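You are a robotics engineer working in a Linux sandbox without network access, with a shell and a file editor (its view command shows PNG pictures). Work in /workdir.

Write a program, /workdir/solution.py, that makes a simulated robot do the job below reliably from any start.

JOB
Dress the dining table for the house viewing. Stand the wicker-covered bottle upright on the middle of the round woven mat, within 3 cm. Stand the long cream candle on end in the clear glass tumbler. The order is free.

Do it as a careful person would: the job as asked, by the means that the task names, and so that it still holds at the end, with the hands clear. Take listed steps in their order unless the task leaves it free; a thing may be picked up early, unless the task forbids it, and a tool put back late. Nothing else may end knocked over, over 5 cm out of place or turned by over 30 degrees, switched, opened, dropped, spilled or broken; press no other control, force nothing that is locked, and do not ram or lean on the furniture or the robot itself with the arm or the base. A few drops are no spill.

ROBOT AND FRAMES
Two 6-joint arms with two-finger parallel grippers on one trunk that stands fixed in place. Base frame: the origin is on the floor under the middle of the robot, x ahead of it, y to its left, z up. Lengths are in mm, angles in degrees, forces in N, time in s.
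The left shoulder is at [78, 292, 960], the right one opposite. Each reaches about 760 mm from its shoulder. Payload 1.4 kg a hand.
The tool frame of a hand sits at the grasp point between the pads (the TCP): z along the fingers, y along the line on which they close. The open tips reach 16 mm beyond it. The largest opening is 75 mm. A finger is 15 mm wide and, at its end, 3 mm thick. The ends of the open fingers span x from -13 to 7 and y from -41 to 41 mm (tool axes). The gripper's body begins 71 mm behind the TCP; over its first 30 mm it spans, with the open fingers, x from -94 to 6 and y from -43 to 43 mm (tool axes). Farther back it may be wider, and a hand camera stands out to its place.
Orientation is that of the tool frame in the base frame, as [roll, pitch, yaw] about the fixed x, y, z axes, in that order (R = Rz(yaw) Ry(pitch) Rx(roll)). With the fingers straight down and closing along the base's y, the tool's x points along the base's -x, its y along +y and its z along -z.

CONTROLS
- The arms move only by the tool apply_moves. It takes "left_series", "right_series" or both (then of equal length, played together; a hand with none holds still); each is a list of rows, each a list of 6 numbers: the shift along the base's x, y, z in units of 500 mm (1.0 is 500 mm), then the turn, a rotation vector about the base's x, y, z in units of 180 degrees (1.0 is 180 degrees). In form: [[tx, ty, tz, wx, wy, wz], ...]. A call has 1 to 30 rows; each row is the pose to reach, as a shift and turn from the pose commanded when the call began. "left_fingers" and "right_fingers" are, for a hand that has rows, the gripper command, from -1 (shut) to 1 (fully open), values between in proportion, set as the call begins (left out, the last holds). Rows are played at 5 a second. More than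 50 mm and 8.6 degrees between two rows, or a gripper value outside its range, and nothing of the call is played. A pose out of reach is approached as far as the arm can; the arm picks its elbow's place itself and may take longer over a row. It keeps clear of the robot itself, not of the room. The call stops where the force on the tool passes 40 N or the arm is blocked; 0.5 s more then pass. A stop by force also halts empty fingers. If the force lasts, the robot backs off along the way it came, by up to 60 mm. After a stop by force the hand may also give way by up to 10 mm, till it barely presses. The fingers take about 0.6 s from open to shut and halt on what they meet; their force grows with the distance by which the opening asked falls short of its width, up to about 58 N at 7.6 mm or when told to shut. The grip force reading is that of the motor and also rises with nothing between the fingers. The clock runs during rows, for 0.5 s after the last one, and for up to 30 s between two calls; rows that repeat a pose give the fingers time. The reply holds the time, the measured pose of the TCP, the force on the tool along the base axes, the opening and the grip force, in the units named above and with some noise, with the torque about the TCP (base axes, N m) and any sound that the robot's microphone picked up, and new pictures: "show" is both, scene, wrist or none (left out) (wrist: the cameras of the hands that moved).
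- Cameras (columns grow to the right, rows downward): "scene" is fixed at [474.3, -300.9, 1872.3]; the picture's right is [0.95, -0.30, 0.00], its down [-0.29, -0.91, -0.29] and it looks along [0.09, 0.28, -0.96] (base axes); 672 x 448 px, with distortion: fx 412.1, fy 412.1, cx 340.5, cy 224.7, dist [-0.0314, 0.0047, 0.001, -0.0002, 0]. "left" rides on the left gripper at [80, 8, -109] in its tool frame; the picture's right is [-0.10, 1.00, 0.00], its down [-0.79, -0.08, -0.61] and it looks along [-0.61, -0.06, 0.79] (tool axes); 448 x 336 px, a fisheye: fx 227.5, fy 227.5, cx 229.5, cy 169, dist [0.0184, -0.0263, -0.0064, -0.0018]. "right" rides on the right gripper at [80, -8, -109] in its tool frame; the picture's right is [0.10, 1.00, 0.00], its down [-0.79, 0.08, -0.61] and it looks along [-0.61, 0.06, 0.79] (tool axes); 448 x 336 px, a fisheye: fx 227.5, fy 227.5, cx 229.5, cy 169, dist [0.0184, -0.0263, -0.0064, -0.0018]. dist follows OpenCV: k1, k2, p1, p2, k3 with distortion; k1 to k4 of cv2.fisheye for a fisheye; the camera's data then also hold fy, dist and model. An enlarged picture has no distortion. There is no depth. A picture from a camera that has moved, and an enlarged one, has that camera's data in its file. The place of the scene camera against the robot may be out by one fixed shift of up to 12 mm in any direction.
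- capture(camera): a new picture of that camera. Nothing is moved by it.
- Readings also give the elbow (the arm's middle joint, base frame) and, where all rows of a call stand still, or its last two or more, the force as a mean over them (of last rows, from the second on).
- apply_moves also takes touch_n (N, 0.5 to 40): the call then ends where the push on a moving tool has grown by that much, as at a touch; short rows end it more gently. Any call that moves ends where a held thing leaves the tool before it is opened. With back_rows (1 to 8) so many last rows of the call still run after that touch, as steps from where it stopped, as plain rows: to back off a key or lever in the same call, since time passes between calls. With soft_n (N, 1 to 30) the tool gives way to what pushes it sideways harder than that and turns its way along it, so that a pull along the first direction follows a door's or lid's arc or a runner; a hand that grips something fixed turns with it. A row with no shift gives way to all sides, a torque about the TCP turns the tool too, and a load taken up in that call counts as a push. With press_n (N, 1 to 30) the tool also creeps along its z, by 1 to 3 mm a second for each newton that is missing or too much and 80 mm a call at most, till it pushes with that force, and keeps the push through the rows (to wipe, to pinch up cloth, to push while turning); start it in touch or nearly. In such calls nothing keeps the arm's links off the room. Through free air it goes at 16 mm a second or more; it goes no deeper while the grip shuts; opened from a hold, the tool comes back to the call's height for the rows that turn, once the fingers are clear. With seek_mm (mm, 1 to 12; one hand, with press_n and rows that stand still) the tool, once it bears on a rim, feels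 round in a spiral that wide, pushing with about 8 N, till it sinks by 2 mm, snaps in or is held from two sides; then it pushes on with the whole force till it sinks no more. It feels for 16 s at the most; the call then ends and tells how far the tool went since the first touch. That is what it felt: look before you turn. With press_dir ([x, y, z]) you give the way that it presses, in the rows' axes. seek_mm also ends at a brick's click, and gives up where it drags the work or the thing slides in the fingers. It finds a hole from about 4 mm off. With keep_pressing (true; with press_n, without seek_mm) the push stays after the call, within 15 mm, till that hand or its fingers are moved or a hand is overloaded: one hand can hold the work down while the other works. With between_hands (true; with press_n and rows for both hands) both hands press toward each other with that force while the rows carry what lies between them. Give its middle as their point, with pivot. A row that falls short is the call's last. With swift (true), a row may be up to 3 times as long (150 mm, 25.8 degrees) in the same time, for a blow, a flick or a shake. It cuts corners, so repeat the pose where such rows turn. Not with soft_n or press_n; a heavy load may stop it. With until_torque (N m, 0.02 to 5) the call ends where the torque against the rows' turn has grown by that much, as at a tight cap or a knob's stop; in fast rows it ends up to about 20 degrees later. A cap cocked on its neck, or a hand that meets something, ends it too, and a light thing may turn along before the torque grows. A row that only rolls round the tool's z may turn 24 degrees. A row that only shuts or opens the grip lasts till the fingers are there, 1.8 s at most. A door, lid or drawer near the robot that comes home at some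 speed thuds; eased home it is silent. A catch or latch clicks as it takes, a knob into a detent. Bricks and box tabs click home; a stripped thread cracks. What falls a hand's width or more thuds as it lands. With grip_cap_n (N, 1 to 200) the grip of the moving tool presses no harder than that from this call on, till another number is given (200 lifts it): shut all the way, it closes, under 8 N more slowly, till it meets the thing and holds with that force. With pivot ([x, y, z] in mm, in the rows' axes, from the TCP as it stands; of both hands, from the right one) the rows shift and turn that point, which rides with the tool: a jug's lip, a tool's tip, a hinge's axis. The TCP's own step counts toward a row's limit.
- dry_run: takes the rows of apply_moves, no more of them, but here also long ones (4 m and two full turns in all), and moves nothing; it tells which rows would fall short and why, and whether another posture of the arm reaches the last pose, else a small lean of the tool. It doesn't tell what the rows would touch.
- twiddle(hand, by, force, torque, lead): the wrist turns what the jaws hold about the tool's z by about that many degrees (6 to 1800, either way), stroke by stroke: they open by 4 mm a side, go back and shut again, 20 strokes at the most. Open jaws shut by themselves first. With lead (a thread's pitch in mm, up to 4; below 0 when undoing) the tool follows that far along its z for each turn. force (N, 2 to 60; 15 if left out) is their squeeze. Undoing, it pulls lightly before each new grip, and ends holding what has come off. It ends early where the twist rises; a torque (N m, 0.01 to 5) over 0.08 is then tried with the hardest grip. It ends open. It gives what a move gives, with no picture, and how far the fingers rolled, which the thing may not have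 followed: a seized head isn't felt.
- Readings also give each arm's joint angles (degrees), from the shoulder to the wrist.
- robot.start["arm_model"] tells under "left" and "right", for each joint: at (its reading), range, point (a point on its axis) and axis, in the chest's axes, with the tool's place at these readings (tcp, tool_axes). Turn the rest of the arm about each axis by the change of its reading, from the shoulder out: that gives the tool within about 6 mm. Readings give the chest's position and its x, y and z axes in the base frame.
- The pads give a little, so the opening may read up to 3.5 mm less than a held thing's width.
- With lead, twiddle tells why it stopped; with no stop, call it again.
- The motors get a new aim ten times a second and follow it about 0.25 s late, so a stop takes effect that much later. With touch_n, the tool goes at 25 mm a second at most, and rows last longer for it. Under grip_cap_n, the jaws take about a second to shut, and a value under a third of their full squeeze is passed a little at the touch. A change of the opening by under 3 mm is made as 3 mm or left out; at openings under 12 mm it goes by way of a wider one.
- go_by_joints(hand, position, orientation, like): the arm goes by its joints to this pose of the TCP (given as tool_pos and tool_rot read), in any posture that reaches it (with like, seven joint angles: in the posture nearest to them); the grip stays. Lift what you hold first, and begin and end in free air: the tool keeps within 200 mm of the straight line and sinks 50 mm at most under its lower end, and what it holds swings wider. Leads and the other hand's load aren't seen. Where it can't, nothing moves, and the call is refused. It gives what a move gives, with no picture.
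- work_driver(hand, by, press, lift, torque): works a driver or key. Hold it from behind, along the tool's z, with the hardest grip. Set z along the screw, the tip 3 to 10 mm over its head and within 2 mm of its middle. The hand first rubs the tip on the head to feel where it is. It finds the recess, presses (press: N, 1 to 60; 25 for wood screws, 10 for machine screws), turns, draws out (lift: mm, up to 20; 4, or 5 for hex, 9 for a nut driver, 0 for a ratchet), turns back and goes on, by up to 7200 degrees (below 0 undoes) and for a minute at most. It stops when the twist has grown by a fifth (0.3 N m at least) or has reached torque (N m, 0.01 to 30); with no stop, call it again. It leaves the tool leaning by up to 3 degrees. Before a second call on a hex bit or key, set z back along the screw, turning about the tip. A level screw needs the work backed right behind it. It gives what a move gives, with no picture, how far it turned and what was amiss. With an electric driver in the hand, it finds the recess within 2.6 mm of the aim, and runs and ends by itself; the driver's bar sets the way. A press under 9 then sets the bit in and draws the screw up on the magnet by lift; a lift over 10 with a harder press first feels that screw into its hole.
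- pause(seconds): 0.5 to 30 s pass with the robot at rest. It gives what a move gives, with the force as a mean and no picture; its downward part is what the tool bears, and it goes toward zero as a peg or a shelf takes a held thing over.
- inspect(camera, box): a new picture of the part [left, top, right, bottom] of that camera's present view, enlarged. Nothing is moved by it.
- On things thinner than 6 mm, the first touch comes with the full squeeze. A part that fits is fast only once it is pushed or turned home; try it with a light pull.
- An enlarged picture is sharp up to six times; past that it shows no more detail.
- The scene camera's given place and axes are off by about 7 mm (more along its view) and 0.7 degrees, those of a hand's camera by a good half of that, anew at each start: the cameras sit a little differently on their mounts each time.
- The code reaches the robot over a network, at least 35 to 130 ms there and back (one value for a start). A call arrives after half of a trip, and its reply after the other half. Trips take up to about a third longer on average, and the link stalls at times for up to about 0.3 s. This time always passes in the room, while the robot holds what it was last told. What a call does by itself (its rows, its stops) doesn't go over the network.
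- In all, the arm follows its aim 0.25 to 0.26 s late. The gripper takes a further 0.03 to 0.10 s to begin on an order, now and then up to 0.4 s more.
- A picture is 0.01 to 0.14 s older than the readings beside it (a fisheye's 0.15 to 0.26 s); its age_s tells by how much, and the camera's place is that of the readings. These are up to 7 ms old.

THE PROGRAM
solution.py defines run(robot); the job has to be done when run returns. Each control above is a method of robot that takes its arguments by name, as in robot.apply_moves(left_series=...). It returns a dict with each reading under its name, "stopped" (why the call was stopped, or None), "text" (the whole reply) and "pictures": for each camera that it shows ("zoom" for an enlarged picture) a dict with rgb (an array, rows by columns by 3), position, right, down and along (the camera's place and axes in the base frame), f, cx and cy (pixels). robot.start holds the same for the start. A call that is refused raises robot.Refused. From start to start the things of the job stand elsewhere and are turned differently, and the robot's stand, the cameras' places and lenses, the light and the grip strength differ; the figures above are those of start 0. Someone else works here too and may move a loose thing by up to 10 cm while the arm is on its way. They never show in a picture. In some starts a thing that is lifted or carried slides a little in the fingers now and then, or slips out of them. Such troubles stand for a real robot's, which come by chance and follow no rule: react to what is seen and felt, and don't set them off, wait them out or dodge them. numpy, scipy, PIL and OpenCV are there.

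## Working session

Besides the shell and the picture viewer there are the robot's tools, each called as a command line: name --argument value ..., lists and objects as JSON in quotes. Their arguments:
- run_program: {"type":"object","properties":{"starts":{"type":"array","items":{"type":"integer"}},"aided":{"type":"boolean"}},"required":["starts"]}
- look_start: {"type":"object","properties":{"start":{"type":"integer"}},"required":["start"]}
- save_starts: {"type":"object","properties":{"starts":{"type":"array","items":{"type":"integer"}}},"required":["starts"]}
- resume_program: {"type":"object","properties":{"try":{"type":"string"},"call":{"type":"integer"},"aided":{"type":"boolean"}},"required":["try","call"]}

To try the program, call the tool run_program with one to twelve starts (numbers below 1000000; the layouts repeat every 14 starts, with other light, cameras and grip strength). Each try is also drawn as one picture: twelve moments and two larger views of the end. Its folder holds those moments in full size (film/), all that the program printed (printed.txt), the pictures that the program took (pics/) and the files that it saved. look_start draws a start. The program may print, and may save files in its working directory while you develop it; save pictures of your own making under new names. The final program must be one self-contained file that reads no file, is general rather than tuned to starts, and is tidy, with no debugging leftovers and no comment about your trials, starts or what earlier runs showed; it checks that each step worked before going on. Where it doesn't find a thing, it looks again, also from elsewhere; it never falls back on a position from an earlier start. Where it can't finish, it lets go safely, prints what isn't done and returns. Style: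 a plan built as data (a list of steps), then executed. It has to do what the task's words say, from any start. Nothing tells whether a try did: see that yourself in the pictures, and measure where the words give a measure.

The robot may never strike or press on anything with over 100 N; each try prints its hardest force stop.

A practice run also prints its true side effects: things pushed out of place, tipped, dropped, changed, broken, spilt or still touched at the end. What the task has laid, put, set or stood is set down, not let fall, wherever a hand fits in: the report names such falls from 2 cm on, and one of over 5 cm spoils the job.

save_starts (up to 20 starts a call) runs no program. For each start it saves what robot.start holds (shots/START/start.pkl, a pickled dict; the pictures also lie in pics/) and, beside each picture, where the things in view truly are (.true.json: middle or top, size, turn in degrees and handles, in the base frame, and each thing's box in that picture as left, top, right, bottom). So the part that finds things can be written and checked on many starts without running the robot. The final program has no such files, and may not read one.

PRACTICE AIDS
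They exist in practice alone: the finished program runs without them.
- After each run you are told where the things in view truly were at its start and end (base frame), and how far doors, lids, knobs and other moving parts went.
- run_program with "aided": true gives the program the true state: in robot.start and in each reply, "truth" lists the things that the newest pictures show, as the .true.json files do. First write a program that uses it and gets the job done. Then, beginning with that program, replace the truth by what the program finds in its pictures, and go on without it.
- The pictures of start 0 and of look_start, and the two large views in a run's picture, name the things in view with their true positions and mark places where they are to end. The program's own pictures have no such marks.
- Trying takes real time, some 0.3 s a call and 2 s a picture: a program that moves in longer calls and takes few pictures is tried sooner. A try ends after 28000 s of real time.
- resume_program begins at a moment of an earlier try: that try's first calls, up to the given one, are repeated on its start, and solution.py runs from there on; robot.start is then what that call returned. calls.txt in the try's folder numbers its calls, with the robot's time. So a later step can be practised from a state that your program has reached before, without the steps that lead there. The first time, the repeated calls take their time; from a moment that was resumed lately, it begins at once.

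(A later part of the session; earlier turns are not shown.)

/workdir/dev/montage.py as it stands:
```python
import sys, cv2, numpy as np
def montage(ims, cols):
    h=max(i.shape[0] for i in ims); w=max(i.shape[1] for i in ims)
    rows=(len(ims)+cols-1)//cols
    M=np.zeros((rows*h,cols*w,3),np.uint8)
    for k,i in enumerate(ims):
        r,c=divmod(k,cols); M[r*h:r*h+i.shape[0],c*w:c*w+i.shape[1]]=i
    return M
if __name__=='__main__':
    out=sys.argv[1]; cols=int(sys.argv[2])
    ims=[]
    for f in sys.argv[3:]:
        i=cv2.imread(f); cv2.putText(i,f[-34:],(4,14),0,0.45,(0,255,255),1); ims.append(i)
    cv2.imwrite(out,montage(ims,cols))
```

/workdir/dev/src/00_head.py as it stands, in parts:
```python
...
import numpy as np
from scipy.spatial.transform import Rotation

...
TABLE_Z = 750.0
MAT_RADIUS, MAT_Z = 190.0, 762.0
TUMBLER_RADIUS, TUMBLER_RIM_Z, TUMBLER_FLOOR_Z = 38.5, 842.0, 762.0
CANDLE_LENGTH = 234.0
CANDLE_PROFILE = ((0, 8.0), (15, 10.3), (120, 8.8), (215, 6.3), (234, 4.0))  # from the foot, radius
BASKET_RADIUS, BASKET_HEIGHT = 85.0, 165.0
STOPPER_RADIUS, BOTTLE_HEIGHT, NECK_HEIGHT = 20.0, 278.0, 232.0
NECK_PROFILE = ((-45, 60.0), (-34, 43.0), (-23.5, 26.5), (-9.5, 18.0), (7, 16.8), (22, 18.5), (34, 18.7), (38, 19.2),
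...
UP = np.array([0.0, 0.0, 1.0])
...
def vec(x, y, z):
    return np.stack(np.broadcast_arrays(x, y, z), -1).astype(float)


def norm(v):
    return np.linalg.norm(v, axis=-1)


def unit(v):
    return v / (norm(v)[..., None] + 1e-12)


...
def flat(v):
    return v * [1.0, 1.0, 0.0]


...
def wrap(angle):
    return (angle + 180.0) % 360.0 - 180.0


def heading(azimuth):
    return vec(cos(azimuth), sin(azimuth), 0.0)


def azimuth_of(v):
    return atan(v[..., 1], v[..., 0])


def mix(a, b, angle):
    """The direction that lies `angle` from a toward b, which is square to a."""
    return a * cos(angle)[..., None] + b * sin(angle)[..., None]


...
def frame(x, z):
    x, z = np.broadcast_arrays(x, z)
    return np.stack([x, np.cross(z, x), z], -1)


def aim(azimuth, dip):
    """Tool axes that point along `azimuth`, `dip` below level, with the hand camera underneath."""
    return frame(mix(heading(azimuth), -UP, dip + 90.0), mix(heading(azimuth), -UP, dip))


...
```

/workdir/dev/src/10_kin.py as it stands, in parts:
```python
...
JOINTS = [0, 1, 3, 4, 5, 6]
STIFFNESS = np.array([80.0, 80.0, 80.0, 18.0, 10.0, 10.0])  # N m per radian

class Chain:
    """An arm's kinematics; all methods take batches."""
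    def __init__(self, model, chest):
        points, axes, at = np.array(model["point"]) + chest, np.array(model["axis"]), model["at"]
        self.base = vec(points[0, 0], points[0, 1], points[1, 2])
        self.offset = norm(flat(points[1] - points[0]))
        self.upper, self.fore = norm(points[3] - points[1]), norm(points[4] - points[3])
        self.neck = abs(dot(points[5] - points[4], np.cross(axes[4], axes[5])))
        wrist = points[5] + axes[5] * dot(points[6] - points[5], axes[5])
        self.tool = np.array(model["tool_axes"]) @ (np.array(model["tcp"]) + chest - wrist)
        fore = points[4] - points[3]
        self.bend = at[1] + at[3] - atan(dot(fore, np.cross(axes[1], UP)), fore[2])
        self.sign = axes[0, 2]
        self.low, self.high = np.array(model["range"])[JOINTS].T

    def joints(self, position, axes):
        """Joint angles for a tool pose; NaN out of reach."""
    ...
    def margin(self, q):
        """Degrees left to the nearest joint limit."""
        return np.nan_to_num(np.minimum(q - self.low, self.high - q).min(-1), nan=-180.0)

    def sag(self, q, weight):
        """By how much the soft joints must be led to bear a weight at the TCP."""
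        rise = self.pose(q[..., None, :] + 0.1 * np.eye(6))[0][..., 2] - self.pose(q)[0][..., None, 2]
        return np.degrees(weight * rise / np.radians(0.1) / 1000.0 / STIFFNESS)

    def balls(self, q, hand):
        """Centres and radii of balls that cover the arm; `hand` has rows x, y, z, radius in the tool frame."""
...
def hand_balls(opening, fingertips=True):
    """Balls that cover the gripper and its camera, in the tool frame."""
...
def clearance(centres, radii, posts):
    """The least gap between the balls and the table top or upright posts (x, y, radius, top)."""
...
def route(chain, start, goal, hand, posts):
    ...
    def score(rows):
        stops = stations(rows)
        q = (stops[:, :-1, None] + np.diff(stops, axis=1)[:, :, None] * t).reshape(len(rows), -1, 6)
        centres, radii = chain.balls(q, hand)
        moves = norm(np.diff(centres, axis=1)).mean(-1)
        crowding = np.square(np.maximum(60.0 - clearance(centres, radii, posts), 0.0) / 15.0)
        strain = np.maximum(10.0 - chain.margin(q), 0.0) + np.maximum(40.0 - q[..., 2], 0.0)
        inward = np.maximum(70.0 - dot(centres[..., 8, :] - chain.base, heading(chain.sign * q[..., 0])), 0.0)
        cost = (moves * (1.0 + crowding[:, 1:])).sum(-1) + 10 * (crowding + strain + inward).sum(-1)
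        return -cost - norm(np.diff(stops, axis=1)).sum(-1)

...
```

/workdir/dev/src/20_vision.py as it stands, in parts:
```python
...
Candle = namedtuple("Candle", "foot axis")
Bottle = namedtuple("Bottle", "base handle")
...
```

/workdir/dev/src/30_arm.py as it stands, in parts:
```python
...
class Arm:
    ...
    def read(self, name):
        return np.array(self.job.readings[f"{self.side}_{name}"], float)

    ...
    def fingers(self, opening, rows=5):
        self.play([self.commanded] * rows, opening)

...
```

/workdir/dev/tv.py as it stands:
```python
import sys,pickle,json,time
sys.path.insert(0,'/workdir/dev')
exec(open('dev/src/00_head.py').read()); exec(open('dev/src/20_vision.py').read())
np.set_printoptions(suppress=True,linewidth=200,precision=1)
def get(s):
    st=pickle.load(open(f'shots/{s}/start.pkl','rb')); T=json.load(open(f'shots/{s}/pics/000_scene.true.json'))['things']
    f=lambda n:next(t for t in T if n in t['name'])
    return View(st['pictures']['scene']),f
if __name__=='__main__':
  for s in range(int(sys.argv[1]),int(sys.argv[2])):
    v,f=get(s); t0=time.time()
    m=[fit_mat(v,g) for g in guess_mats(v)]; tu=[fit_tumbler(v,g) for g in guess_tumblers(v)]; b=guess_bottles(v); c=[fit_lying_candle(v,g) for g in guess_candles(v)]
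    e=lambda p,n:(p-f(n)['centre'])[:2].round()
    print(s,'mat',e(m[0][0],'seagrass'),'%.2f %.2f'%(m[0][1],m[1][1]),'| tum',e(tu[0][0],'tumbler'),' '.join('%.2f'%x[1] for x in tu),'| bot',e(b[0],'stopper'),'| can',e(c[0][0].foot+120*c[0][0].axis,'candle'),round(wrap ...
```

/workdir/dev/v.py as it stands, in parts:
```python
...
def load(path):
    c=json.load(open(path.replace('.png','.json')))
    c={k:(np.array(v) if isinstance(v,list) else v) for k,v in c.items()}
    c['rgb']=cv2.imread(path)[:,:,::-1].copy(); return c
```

```bash
cd /workdir && python dev/montage.py dev/m1.png 3 runs/014_start9/pics/001_left.png runs/014_start9/pics/002_left.png runs/014_start9/pics/008_zoom.png runs/014_start9/pics/013_zoom.png runs/014_start9/pics/030_zoom.png; ls runs/014_start9/pics | head -60; cat runs/014_start9/printed.txt | head -70; cat runs/014_start9/pics/008_zoom.json
```

```text
000_left.json
000_left.png
000_right.json
000_right.png
000_scene.json
000_scene.png
001_left.json
001_left.png
001_scene.json
001_scene.png
002_left.json
002_left.png
004_left.json
004_left.png
004_scene.json
004_scene.png
005_left.json
005_left.png
005_scene.json
005_scene.png
007_left.json
007_left.png
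007_scene.json
007_scene.png
008_zoom.json
008_zoom.png
009_scene.json
009_scene.png
010_scene.json
010_scene.png
011_scene.json
011_scene.png
012_left.json
012_left.png
012_scene.json
012_scene.png
013_zoom.json
013_zoom.png
029_left.json
029_left.png
029_scene.json
029_scene.png
030_zoom.json
030_zoom.png
goto [  2.  21. 111.  18.  93.   5.] 64
 t 2.8 [478.4 286.1 863.3] dp [ 0.4 -2.9  5.3] dq [ 0.2 -0.7 -0.2  0.5 -0.4  0.4] F [0.6, -0.7, 2.2] o 48.8 0.0
 t 4.6 [480.6 286.8 803.4] dp [ 2.6 -2.2  5.4] dq [ 0.1 -0.5 -0.5  0.7 -0.4  0.3] F [-1.8, -1.2, 2.0] o 48.8 0.0
STOPPED stopped in row 10 (left hand): the force on the tool changed by as much as was asked; the commanded pose now lies on the row's line, as far along as the tool got
touch t 7.2 [478.7 286.6 773.9] dp [0. 0. 0.] dq [-0.   0.  -0.   0.1 -0.   0. ] F [0.0, 0.6, 0.9] o 48.8 0.1
time: 7.2
left_tool_pos: [478.7, 286.6, 773.9]
left_tool_rot: [-179.6, 29.9, -175.9]
left_ft_force: [0.0, 0.6, 0.9]
left_ft_torque: [-0.03, 0.04, 0.03
grip t 9.4 [479.3 287.7 773.7] dp [ 0.6  1.1 -0.2] dq [-0.1  0.   0.1 -0.3  0.1 -0.1] F [2.6, 1.1, 0.1] o 15.5 58.4
     candle [[493.0, 289.0, 761.0], -176.0, 0, [750.0, 772.0]]
lift t 11.1 [472.7 288.8 803.5] dp [ -6.6   1.1 -10.2] dq [ 0.   0.9  0.9 -0.3  0.2 -0. ] F [-0.6, -0.7, -4.7] o 15.5 57.4
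     candle [[486.0, 290.0, 790.0], -176.0, 2, [775.0, 805.0]]
-60 11; -50 12; 70 4; 80 23; goto [  8.  41.  69.  66. 150. -95.] 22
hover t 18.5 [ 532.4  406.2 1007.6] dp [-2.6  3.2 -2.4] dq [-0.5 -1.4  1.9 -1.7 -1.5 -0.9] F [1.6, -1.5, 0.1] o 15.5 58.2
     candle [[537.0, 415.0, 986.0], 57.0, 84, [864.0, 1107.0]]
     tumbler [[535.0, 403.0, 796.0], -79.0, 0, [750.0, 842.0]]
axis [ 5.7  8.8 99.5]
fix t 20.3 [ 532.3  393.9 1010.9] dp [-0.7  2.9  0.9] dq [-0.4 -1.4  1.4 -1.7 -1.5 -1.7] F [-0.8, 0.4, 0.4] o 15.5 57.9
     candle [[539.0, 404.0, 990.0], 20.0, 90, [869.0, 1110.0]]
axis [  0.   0. 100.]
fix t 21.5 [ 528.9  393.6 1005.3] dp [-0.1  3.6 -4.7] dq [-0.5 -0.7  1.2 -1.8 -1.5 -1.8] F [2.5, -0.1, 0.2] o 15.5 57.5
     candle [[536.0, 404.0, 984.0], 3.0, 90, [863.0, 1105.0]]
axis [  0.   0. 100.]
fix t 22.5 [ 527.9  392.6 1003.1] dp [-0.1  3.6 -6.9] dq [-0.6 -0.6  1.6 -2.  -1.5 -1.9] F [2.7, -0.4, -0.6] o 15.5 58.2
     candle [[534.0, 403.0, 982.0], 1.0, 90, [861.0, 1103.0]]
in t 25.4 [527.7 391.1 926.2] dp [-0.3  2.1  1.2] dq [-0.4 -1.5  1.3 -1.7 -1.5 -1.4] F [-1.0, 0.4, 1.6] o 15.5 57.9
     candle [[535.0, 402.0, 906.0], 35.0, 90, [785.0, 1026.0]]
down t 26.5 [528.3 391.1 921.5] dp [0.3 2.1 0.5] dq [-0.4 -1.3  1.2 -1.6 -1.5 -1.4] F [-1.5, 0.3, 0.8] o 15.5 57.8
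     candle [[536.0, 402.0, 901.0], 37.0, 90, [780.0, 1022.0]]
down t 27.5 [527.  391.  917.3] dp [-1.   2.   0.3] dq [-0.4 -1.4  1.5 -1.7 -1.5 -1.4] F [-4.1, 1.6, 1.7] o 15.5 58.2
     candle [[534.0, 402.0, 897.0], 25.0, 90, [776.0, 1018.0]]
down t 28.5 [527.5 391.2 914.1] dp [-0.5  2.2  1.1] dq [-0.4 -1.4  1.3 -1.6 -1.5 -1.4] F [-0.8, -0.5, 1.6] o 15.5 58.5
     candle [[535.0, 402.0, 894.0], 32.0, 90, [773.0, 1014.0]]
down t 29.5 [527.1 391.  909. ] dp [-0.9  2.   0. ] dq [-0.4 -1.4  1.5 -1.9 -1.5 -1.3] F [0.3, -0.6, 1.0] o 15.5 58.0
     candle [[535.0, 402.0, 889.0], 33.0, 90, [768.0, 1009.0]]
down t 30.5 [527.3 390.9 905. ] dp [-0.7  1.9  0. ] dq [-0.4 -1.3  1.4 -1.8 -1.5 -1.3] F [-0.5, 0.6, 0.5] o 15.5 58.1
     candle [[535.0, 402.0, 884.0], 21.0, 90, [764.0, 1005.0]]
down t 31.5 [527.5 391.3 902.9] dp [-0.5  2.3  1.9] dq [-0.4 -1.6  1.5 -1.7 -1.4 -1.3] F [-1.7, 1.4, 2.1] o 15.5 58.2
     candle [[535.0, 402.0, 883.0], 24.0, 90, [762.0, 1003.0]]
down t 32.5 [527.7 391.2 902.5] dp [-0.3  2.2  5.5] dq [-0.3 -1.8  1.3 -1.4 -0.8 -1.3] F [-2.6, 1.4, 3.1] o 15.5 58.0
     candle [[535.0, 402.0, 883.0], -79.0, 91, [762.0, 1003.0]]
down t 33.5 [527.9 391.7 902.4] dp [-0.1  2.7  9.4] dq [-0.3 -1.9  1.2 -1.1 -0.3 -1.3] F [-2.4, 0.3, 2.9] o 15.5 58.0
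     candle [[536.0, 402.0, 882.0], -94.0, 91, [762.0, 1003.0]]
down t 34.5 [528.2 391.5 902. ] dp [ 0.2  2.5 13. ] dq [-0.3 -2.2  1.  -0.8  0.3 -1.4] F [-1.4, -0.7, 3.7] o 15.5 58.2
     candle [[536.0, 402.0, 882.0], -94.0, 92, [761.0, 1003.0]]
down t 35.5 [528.7 391.2 901.8] dp [ 0.7  2.2 16.8] dq [-0.2 -2.4  0.9 -0.6  0.8 -1.5] F [-1.6, 0.1, 5.0] o 15.5 57.9
     candle [[537.0, 401.0, 882.0], -95.0, 92, [761.0, 1003.0]]
down t 36.5 [528.9 390.9 901.5] dp [ 0.9  1.9 20.5] dq [-0.2 -2.7  1.  -0.4  1.4 -1.7] F [-1.2, -1.5, 5.7] o 15.5 58.5
     candle [[537.0, 401.0, 882.0], -92.0, 92, [761.0, 1003.0]]
     candle [[537.0, 402.0, 882.0], -97.0, 92, [761.0, 1003.0]]
     candle [[537.0, 402.0, 882.0], -97.0, 92, [761.0, 1003.0]]
     candle [[537.0, 402.0, 882.0], -97.0, 92, [761.0, 1003.0]]
     tumbler [[535.0, 403.0, 796.0], -79.0, 0, [750.0, 842.0]]
{"position": [588.8, 278.7, 2197.4], "right": [-0.8565, 0.5161, 0.0], "down": [0.4968, 0.8244, -0.2713], "along": [-0.14, -0.2323, -0.9625], "f": 1829.8, "cx": 155.6, "cy": -414.8, "age_s": 0.106}
```

View /workdir/dev/m1.png

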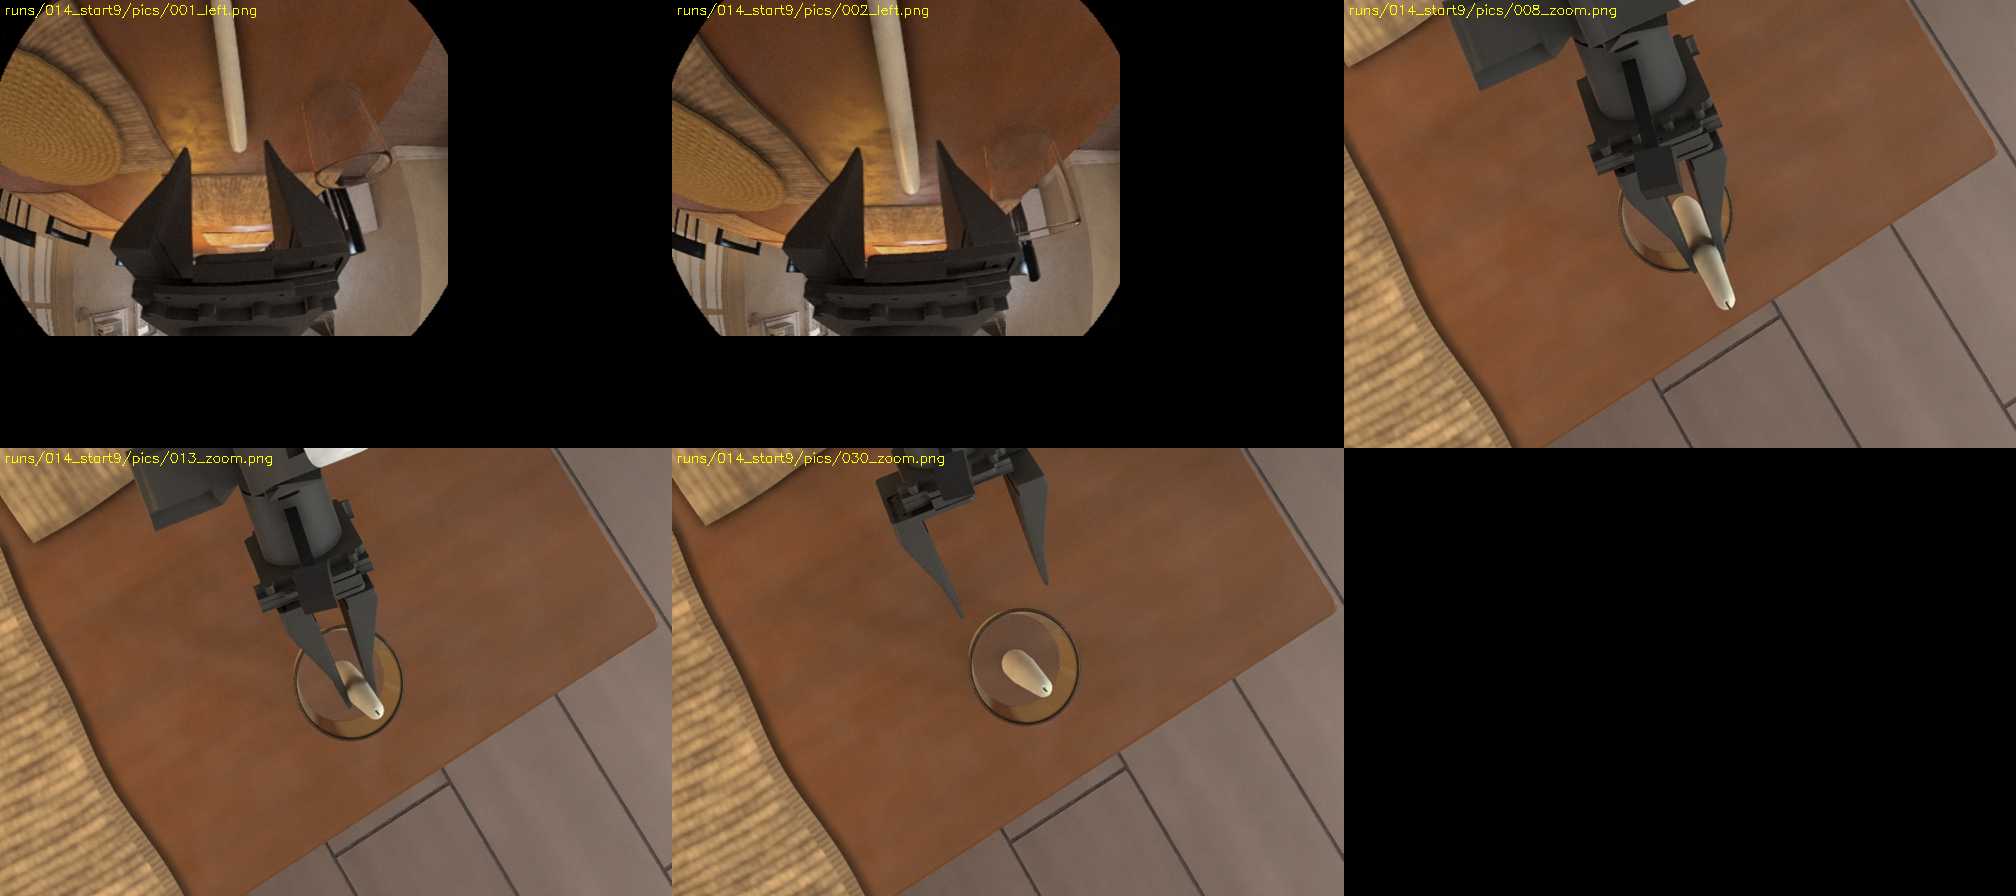

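```bash
cd /workdir && cat > dev/src/40_plan.py <<'E'

# ---------------------------------------------------------------- choosing poses

# A hold on the candle: how far from its foot, with the hand camera toward the foot (1) or the wick (-1),
# by how much the fingers lean toward the foot, and by how much sideways while the candle lies.
Grip = namedtuple("Grip", "along flip lean roll")
STANDING_GRIPS = np.array(list(product((135, 150, 165), (1, -1), (10, 17, 24), (0,))), float)
LAYING_GRIPS = np.array(list(product((75, 105, 135), (1, -1), range(-48, 49, 12), (0, 9, -9, 18, -18, 27, -27))), float)
CANDLE_OPENING, FULL_OPENING = 52.0, 75.0
PICK_RISE, PLACE_RISE, RETREAT = 85.0, 135.0, 60.0
NECK_DIP, NECK_STANDOFF = 10.0, 55.0
LOOKOUT_DIP, LOOKOUT_RISE = 25.0, 95.0
EASY = 12.0


def as_grip(rows):
    return Grip(*np.moveaxis(rows, -1, 0))


def grip_pose(grip, candle, inward):
    """The tool pose that holds the candle; `inward` is square to the candle and points from the hand to it."""
    along, flip, lean = (np.asarray(part) for part in grip[:3])
    return (candle.foot + along[..., None] * candle.axis - 9.0 * inward,
            frame(flip[..., None] * mix(inward, -candle.axis, lean + 90.0), mix(inward, -candle.axis, lean)))


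def lying_pose(grip, candle):
    side = unit(np.cross(candle.axis, UP))
    return grip_pose(grip, candle, mix(np.cross(candle.axis, side), side, np.asarray(grip.roll)))


def standing_pose(grip, rim, azimuth):
    return grip_pose(grip, Candle(flat(rim) + TUMBLER_FLOOR_Z * UP, UP), heading(azimuth))


def candle_balls(grip):
    """Balls that cover the held candle, in the tool frame."""
    position, axes = grip_pose(grip, Candle(np.zeros(3), UP), heading(0.0))
    centres = (np.linspace(0.0, CANDLE_LENGTH, 9)[:, None] * UP - position) @ axes
    return np.column_stack([centres, np.full(len(centres), 12.0)])


def ease(chain, pose, shifts, hand, posts):
    """The least room, in degrees to a joint's limit or mm to a collision, at a pose moved by each shift."""
    rooms = []
    for shift in shifts:
        q = chain.joints(pose[0] + shift, pose[1])
        centres, radii = chain.balls(q, hand)
        off_trunk = np.nan_to_num(norm(flat(centres[..., CAMERA_BALL, :] - chain.base))) - 105.0
        rooms += [chain.margin(q), clearance(centres, radii, posts), off_trunk]
    return np.min(rooms, 0)


def ease_lying(chain, grip, candle, posts):
    return ease(chain, lying_pose(grip, candle), (0.0, PICK_RISE * UP), hand_balls(CANDLE_OPENING, False), posts)


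def choose_sides(chain, grips, rim, eye, posts):
    """For each grip: the best azimuth from which to stand the candle in the tumbler, and its ease.

    Azimuths from which the arm leaves the camera at `eye` a view of the candle's foot are preferred.
    """
    azimuths = azimuth_of(rim - chain.base) + np.arange(-80.0, 81.0, 5.0)
    pose = standing_pose(as_grip(grips[:, None]), rim, azimuths)
    rooms = ease(chain, pose, (0.0, PLACE_RISE * UP, -RETREAT * heading(azimuths)), hand_balls(CANDLE_OPENING), posts)
    centres, radii = chain.balls(chain.joints(*pose), hand_balls(18.0, False))
    foot = flat(rim) + TUMBLER_FLOOR_Z * UP
    view = np.nan_to_num((norm(np.cross(centres - foot, unit(eye - foot))) - radii).min(-1))
    best = np.argmax(3.0 * np.minimum(rooms, EASY + 3) + 0.2 * rooms + 0.5 * np.clip(view, -20.0, 30.0), -1)
    return azimuths[best], rooms[np.arange(len(grips)), best]


def free_spots(places):
    """Candles that would lie flat, either wholly on the mat or beside it between things that stand on the table."""
    x, y, yaw = np.array(list(product(range(280, 660, 20), range(-420, 440, 20), range(0, 360, 15))), float).T
    points = vec(x, y, 0.0)[:, None] + np.linspace(-0.5, 0.5, 5)[:, None] * CANDLE_LENGTH * heading(yaw)[:, None]
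    mat, rim, candle, bottle = (places[name] for name in ("mat", "tumbler", "candle", "bottle"))
    rings = ((mat, MAT_RADIUS), (rim, TUMBLER_RADIUS), (bottle.base, BASKET_RADIUS), (candle.foot, 10.0),
             (candle.foot + CANDLE_LENGTH * candle.axis, 10.0))
    hull = ConvexHull(np.vstack([(centre + r * heading(np.arange(0.0, 360.0, 30.0)))[:, :2] for centre, r in rings]))
    inside = -(points[..., :2] @ hull.equations[:, :2].T + hull.equations[:, 2]).max((-1, -2))
    off_mat, off_tumbler, off_bottle = (norm(flat(points - centre)) - r for centre, r in rings[:3])
    on_mat = -off_mat.max(-1)
    room = np.min([inside, np.maximum(on_mat, off_mat.min(-1)), off_tumbler.min(-1) - 20, off_bottle.min(-1) - 20], 0)
    feet = points[:, 0] + (np.where(on_mat > 0, MAT_Z, TABLE_Z) + CANDLE_RADIUS)[:, None] * UP
    return Candle(feet[room > 15], heading(yaw[room > 15])), room[room > 15]


def choose_relaying(chain, places, standing_grips, posts):
    """A grip on the candle as it lies, and a spot for it from which it can be taken with a standing grip."""
    candle, grip = places["candle"], as_grip(LAYING_GRIPS)
    rooms = ease_lying(chain, grip, candle, posts)
    merits = np.minimum(rooms, 20.0) - 0.3 * abs(grip.roll) - 0.03 * abs(grip.lean) - 0.05 * abs(grip.along - 105)
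    spots, free = free_spots(places)
    onward = np.max([ease_lying(chain, as_grip(row), spots, posts) for row in standing_grips], 0)
    options = []
    for i in np.argsort(-merits)[:6]:
        grip = as_grip(LAYING_GRIPS[i])
        laying = ease_lying(chain, grip._replace(roll=0.0), spots, posts)
        worth = (np.minimum(np.minimum(laying, onward), 20.0) + 0.15 * np.minimum(free, 50.0)
                 - 0.005 * norm(spots.foot + grip.along * spots.axis - candle.foot - grip.along * candle.axis))
        j = np.argmax(worth)
        if min(rooms[i], laying[j], onward[j]) > 3:
            options.append((merits[i] + worth[j], grip, Candle(spots.foot[j], spots.axis[j])))
    return max(options, key=lambda option: option[0], default=None)


def neck_pose(neck, azimuth, back=0.0):
    return neck - back * heading(azimuth), aim(azimuth, NECK_DIP)


def lookout_pose(chain, neck, azimuth):
    """A pose above the stopper, as far back as is easy, from which the hand camera sees the bottle's neck."""
    positions = neck + LOOKOUT_RISE * UP - np.arange(130.0, 20.0, -20.0)[:, None] * heading(azimuth)
    axes = aim(azimuth, LOOKOUT_DIP)
    rooms = ease(chain, (positions, np.tile(axes, (len(positions), 1, 1))), (0.0,), hand_balls(FULL_OPENING), ())
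    return positions[np.argmax(np.minimum(rooms, EASY + 6))], axes


def choose_neck_side(chain, bottle, mat, posts):
    """The merit and azimuth of the best way to the neck: the handle lies beyond it or between the fingers."""
    swings = np.arange(-70.0, 71.0, 2.0)
    azimuths = azimuth_of(bottle.base - chain.base) + swings
    neck, goal = bottle.base + NECK_HEIGHT * UP, mat + NECK_HEIGHT * UP
    pose = neck_pose(neck, azimuths)
    rooms = ease(chain, pose, (0.0, -NECK_STANDOFF * heading(azimuths)), hand_balls(FULL_OPENING), posts)
    for q in (chain.joints(*pose), chain.joints(*neck_pose(goal, azimuth_of(goal - chain.base)))):
        rooms = np.minimum(rooms, chain.margin(q + chain.sag(q, BOTTLE_WEIGHT)))
    aside = abs(wrap(bottle.handle - azimuths))
    in_the_way = np.minimum(np.maximum(aside - 30.0, 0.0), np.maximum(175.0 - aside, 0.0) * 1.5)
    merits = 3.0 * np.minimum(rooms, EASY) - in_the_way - 0.25 * abs(swings) - 0.01 * norm(neck - chain.base)
    best = np.argmax(merits)
    return (merits[best] if rooms[best] > 0 else -np.inf), azimuths[best]
E
python - <<'E'
p='/workdir/dev/src/00_head.py'; s=open(p).read()
s=s.replace("from scipy.spatial.transform import Rotation","from scipy.spatial import ConvexHull\nfrom scipy.spatial.transform import Rotation")
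s=s.replace("CANDLE_LENGTH = 234.0","CANDLE_LENGTH, CANDLE_RADIUS = 234.0, 10.0")
s=s.replace("BASKET_RADIUS, BASKET_HEIGHT = 85.0, 165.0","BASKET_RADIUS, BASKET_HEIGHT = 85.0, 165.0\nBOTTLE_WEIGHT = 13.0  # N")
open(p,'w').write(s)
p='/workdir/dev/src/10_kin.py'; s=open(p).read()
s=s.replace("STIFFNESS = np.array","WRIST_BALL, CAMERA_BALL = 8, 9\nSTIFFNESS = np.array").replace("centres[..., 8, :]","centres[..., WRIST_BALL, :]")
s=s.replace("        self.low, self.high = np.array(model[\"range\"])[JOINTS].T\n","        self.low, self.high = np.array(model[\"range\"], float)[JOINTS].T\n        self.low[2] = self.bend + 11.0  # short of the stretched elbow\n")
open(p,'w').write(s)
E
cat > dev/tf.py <<'E'
exec(open('dev/tv.py').read().split("if __name__")[0]); exec(open('dev/src/10_kin.py').read()); exec(open('dev/src/40_plan.py').read())
st=pickle.load(open('shots/0/start.pkl','rb')); k,kr=[Chain(st['arm_model'][s],np.array(st['chest position'])) for s in ('left','right')]
for L in range(14):
    v,t=get(L); c=t('candle'); u=heading(c['yaw']); foot=np.array(c['centre'])-120*u; T=np.array(t('tumbler')['centre'],float); T[2]=842
    B=Bottle(vec(*t('demi')['centre'][:2],750),t('demi')['yaw']-80); M=vec(*t('seagrass')['centre'][:2],762)
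    posts=[(T[0],T[1],41,842)]; cd=Candle(foot,u); t0=time.time()
    az,rooms=choose_sides(k,STANDING_GRIPS,T,v.position,posts)
    a=ease_lying(k,as_grip(STANDING_GRIPS),cd,posts); tot=np.minimum(a,rooms); i=np.argmax(tot)
    print('layout',L,'direct',STANDING_GRIPS[i],a[i].round(),rooms[i].round(),az[i].round(), 'eye',v.position-T)
    if tot[i]<EASY:
        o=choose_relaying(k,dict(mat=M,tumbler=T,candle=cd,bottle=B),STANDING_GRIPS[rooms>=18],posts)
        mid=o[2].foot+117*o[2].axis
        print('    relay',round(o[0]),np.array(o[1]),'to',mid,azimuth_of(o[2].axis).round(),'from mat',norm(flat(mid-M)).round(),'%.1fs'%(time.time()-t0))
    m,a=choose_neck_side(kr,B,M,posts); rad=azimuth_of(B.base-kr.base)
    print('    bottle',round(m),'swing',round(a-rad),'handle',round(wrap(B.handle-a)),'lookout back',norm(flat(lookout_pose(kr,B.base+232*UP,a)[0]-B.base)).round(),'left',choose_neck_side(k,B,M,posts)[0])
E
python dev/tf.py
```

```text
layout 0 direct [135.   1.  10.   0.] -999.0 29.0 -35.0 eye [ -40.7 -602.9 1030.3]Traceback (most recent call last):
  File "/workdir/dev/tf.py", line 12, in <module>
    mid=o[2].foot+117*o[2].axis
        ~^^^
TypeError: 'NoneType' object is not subscriptable
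```

```bash
cd /workdir && cat > dev/t.py <<'E'
exec(open('dev/tf.py').read().split("for L in")[0])
for L in (0,1):
    v,t=get(L); c=t('candle'); u=heading(c['yaw']); foot=np.array(c['centre'])-120*u; T=np.array(t('tumbler')['centre'],float); T[2]=842
    B=Bottle(vec(*t('demi')['centre'][:2],750),t('demi')['yaw']-80); M=vec(*t('seagrass')['centre'][:2],762)
    posts=[(T[0],T[1],41,842)]; cd=Candle(foot,u); places=dict(mat=M,tumbler=T,candle=cd,bottle=B)
    az,rs=choose_sides(k,STANDING_GRIPS,T,v.position,posts); print(rs.round())
    grip=as_grip(LAYING_GRIPS); rooms=ease_lying(k,grip,cd,posts)
    spots,free=free_spots(places); print(len(free))
    onward=np.max([ease_lying(k,as_grip(row),spots,posts) for row in STANDING_GRIPS[rs>=18]],0)
    for j in np.argsort(-onward)[:8]: print('   spot',spots.foot[j]+117*spots.axis[j],azimuth_of(spots.axis[j]).round(),onward[j].round(),free[j].round())
    for i in np.argsort(-rooms)[:10]:
        laying=ease_lying(k,as_grip(LAYING_GRIPS[i])._replace(roll=0.),spots,posts)
        print(LAYING_GRIPS[i],rooms[i].round(),np.minimum(laying,onward).max().round())
E
python dev/t.py
```

```text
[29. 33. 38.  8. 15. 22. 29. 33. 38.  8. 15. 22. 29. 33. 38.  8. 15. 21.]
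1102
   spot [600. 180. 760.] 165.0 33.0 25.0
   spot [600. 180. 760.] -165.0 33.0 28.0
   spot [580. 180. 760.] -165.0 33.0 16.0
   spot [580. 160. 760.] -165.0 33.0 16.0
   spot [600. 200. 760.] -150.0 33.0 25.0
   spot [580. 180. 760.] -150.0 33.0 19.0
   spot [540. 180. 760.] -135.0 33.0 16.0
   spot [600. 180. 760.] 180.0 33.0 27.0
[135.   1. -24.  18.] 21.0 -999.0
[135.   1. -36.  18.] 21.0 -999.0
[105.   1. -12.  18.] 17.0 -4.0
[135.   1. -36.  27.] 14.0 -999.0
[105.   1. -36.   9.] 12.0 -999.0
[105.   1. -24.  18.] 12.0 -999.0
[105.   1.   0.  27.] 11.0 0.0
[135.   1.   0.  27.] 11.0 6.0
[75.  1. 12. 27.] 11.0 0.0
[135.  -1. -24.   9.] 11.0 -999.0
[32. 40. 44.  6. 15. 18. 35. 41. 46.  6. 15. 18. 37. 42. 46.  6. 15. 18.]
1368
   spot [460. 100. 772.] -135.0 30.0 15.0
   spot [460.  80. 772.] -135.0 29.0 26.0
   spot [460. 300. 760.] -105.0 29.0 21.0
   spot [440. 280. 760.] -105.0 29.0 16.0
   spot [440.  40. 772.] 75.0 28.0 29.0
   spot [440. 280. 760.] 75.0 28.0 16.0
   spot [480.  80. 772.] -135.0 28.0 34.0
   spot [420.  40. 772.] 75.0 28.0 18.0
[135.   1. -24.   0.] 34.0 28.0
[ 75.   1. -24.   0.] 34.0 28.0
[105.   1. -24.   0.] 34.0 28.0
[ 75.   1. -12.   0.] 34.0 28.0
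[105.   1. -36.   0.] 32.0 28.0
[ 75.   1. -36.   0.] 32.0 24.0
[135.   1. -36.   0.] 32.0 28.0
[ 75.   1. -12.   9.] 30.0 28.0
[105.   1. -12.  -9.] 30.0 28.0
[ 75.   1. -12.  -9.] 30.0 28.0
```

```bash
cd /workdir && python - <<'E'
p='/workdir/dev/src/40_plan.py'; s=open(p).read()
a=s.index("def choose_relaying"); b=s.index("def neck_pose")
s=s[:a]+'''def choose_relaying(chain, places, standing_grips, posts):
    """Grips to take up the candle and to lay it down, and a spot from which a standing grip can take it."""
    candle, grip = places["candle"], as_grip(LAYING_GRIPS)
    rooms = ease_lying(chain, grip, candle, posts)
    merits = np.minimum(rooms, 20.0) - 0.3 * abs(grip.roll) - 0.03 * abs(grip.lean) - 0.05 * abs(grip.along - 105)
    spots, free = free_spots(places)
    onward = np.max([ease_lying(chain, as_grip(row), spots, posts) for row in standing_grips], 0)
    options = []
    for i, roll in product(np.argsort(-merits)[:6], (0.0, 16.0, -16.0)):
        grip = as_grip(LAYING_GRIPS[i])
        room = np.minimum(ease_lying(chain, grip._replace(roll=roll), spots, posts), onward)
        way = norm(spots.foot + grip.along * spots.axis - candle.foot - grip.along * candle.axis)
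        worth = np.minimum(room, 20.0) + 0.15 * np.minimum(free, 50.0) - 0.005 * way - 0.1 * abs(roll)
        j = np.argmax(worth)
        if min(rooms[i], room[j]) > 3:
            options.append((merits[i] + worth[j], grip, grip._replace(roll=roll), Candle(spots.foot[j], spots.axis[j])))
    return max(options, key=lambda option: option[0], default=None)


'''+s[b:]
open(p,'w').write(s)
p='/workdir/dev/tf.py'; s=open(p).read()
s=s.replace("o[2]","o[3]").replace("np.array(o[1]),","np.array(o[1]),o[2].roll,")
open(p,'w').write(s)
E
python dev/tf.py
```

```text
layout 0 direct [135.   1.  10.   0.] -999.0 29.0 -35.0 eye [ -40.7 -602.9 1030.3]
    relay 21 [105.   1. -12.  18.] -16.0 to [520.  40. 772.] -135.0 from mat 121.0 0.4s
    bottle 28 swing 10 handle -176 lookout back 130.0 left -inf
layout 1 direct [135.   1.  10.   0.] -999.0 32.0 -10.0 eye [  39.5 -440.  1101. ]
    relay 43 [105.   1. -12.   0.] 0.0 to [460. 320. 760.] 75.0 from mat 322.0 0.4s
    bottle 26 swing 20 handle 174 lookout back 130.0 left -42.56033950402947
layout 2 direct [135.  -1.  10.   0.] -58.0 8.0 -30.0 eye [ 131.6 -425.3 1042. ]
    relay 45 [105.   1. -12.   0.] 0.0 to [420.  40. 772.] 60.0 from mat 39.0 0.5s
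    bottle 31 swing 4 handle -175 lookout back 130.0 left -46.37972159249787
layout 3 direct [135.   1.  10.   0.] -999.0 31.0 -11.0 eye [ -35.3 -370.4 1073.9]
    relay 42 [105.   1. -12.   0.] 0.0 to [460. 300. 760.] 75.0 from mat 303.0 0.4s
    bottle 32 swing 0 handle -30 lookout back 110.0 left -inf
layout 4 direct [135.  -1.  10.   0.] -44.0 8.0 -55.0 eye [ 144.1 -103.8  966.5]
    relay 40 [105.   1.   0.   0.] -16.0 to [460.  40. 772.] -135.0 from mat 115.0 0.4s
    bottle 30 swing -8 handle -13 lookout back 110.0 left -inf
layout 5 direct [135.  -1.  10.   0.] -49.0 8.0 -54.0 eye [ -32.4 -193.3  992.1]
    relay 38 [105.   1. -12.   0.] 16.0 to [440.  20. 772.] 60.0 from mat 119.0 0.4s
    bottle 29 swing 10 handle -175 lookout back 130.0 left -inf
layout 6 direct [135.  -1.  24.   0.] 33.0 22.0 74.0 eye [  77.4   61.7 1281.3]
    bottle 29 swing 10 handle -175 lookout back 130.0 left -inf
layout 7 direct [135.  -1.  24.   0.] 34.0 13.0 -49.0 eye [  12.3 -461.3 1071.8]
    bottle 31 swing 0 handle 12 lookout back 130.0 left -inf
layout 8 direct [135.  -1.  24.   0.] 24.0 22.0 -38.0 eye [  63.3 -714.9 1008.3]
    bottle 31 swing 4 handle -175 lookout back 130.0 left -46.37972159249787
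layout 9 direct [135.  -1.  24.   0.] 23.0 20.0 -53.0 eye [  53.8 -124.3 1355.4]
    bottle 13 swing 48 handle 37 lookout back 90.0 left -inf
layout 10 direct [135.   1.  10.   0.] -999.0 20.0 -25.0 eye [ 136.8 -332.4 1034.3]
    relay 41 [105.   1. -12.   0.] -16.0 to [440.  20. 772.] -135.0 from mat 92.0 0.4s
    bottle 20 swing -46 handle 175 lookout back 130.0 left -inf
layout 11 direct [135.   1.  10.   0.] -4.0 30.0 -15.0 eye [  68.5 -592.1 1048.7]
    relay 46 [105.   1. -12.   0.] 0.0 to [440. 260. 760.] -90.0 from mat 338.0 0.4s
    bottle 28 swing 10 handle -176 lookout back 130.0 left -inf
layout 12 direct [135.   1.  10.   0.] 8.0 13.0 -15.0 eye [ 101.7 -367.8 1047.5]
    relay 45 [105.   1.   0.   0.] 0.0 to [400. 260. 760.] -105.0 from mat 315.0 0.4s
    bottle 28 swing 18 handle 8 lookout back 130.0 left -28.211290947689506
layout 13 direct [135.   1.  10.   0.] 22.0 31.0 -12.0 eye [  69.2 -617.7 1042.8]
    bottle 23 swing 36 handle -175 lookout back 130.0 left -21.976810739199596
```

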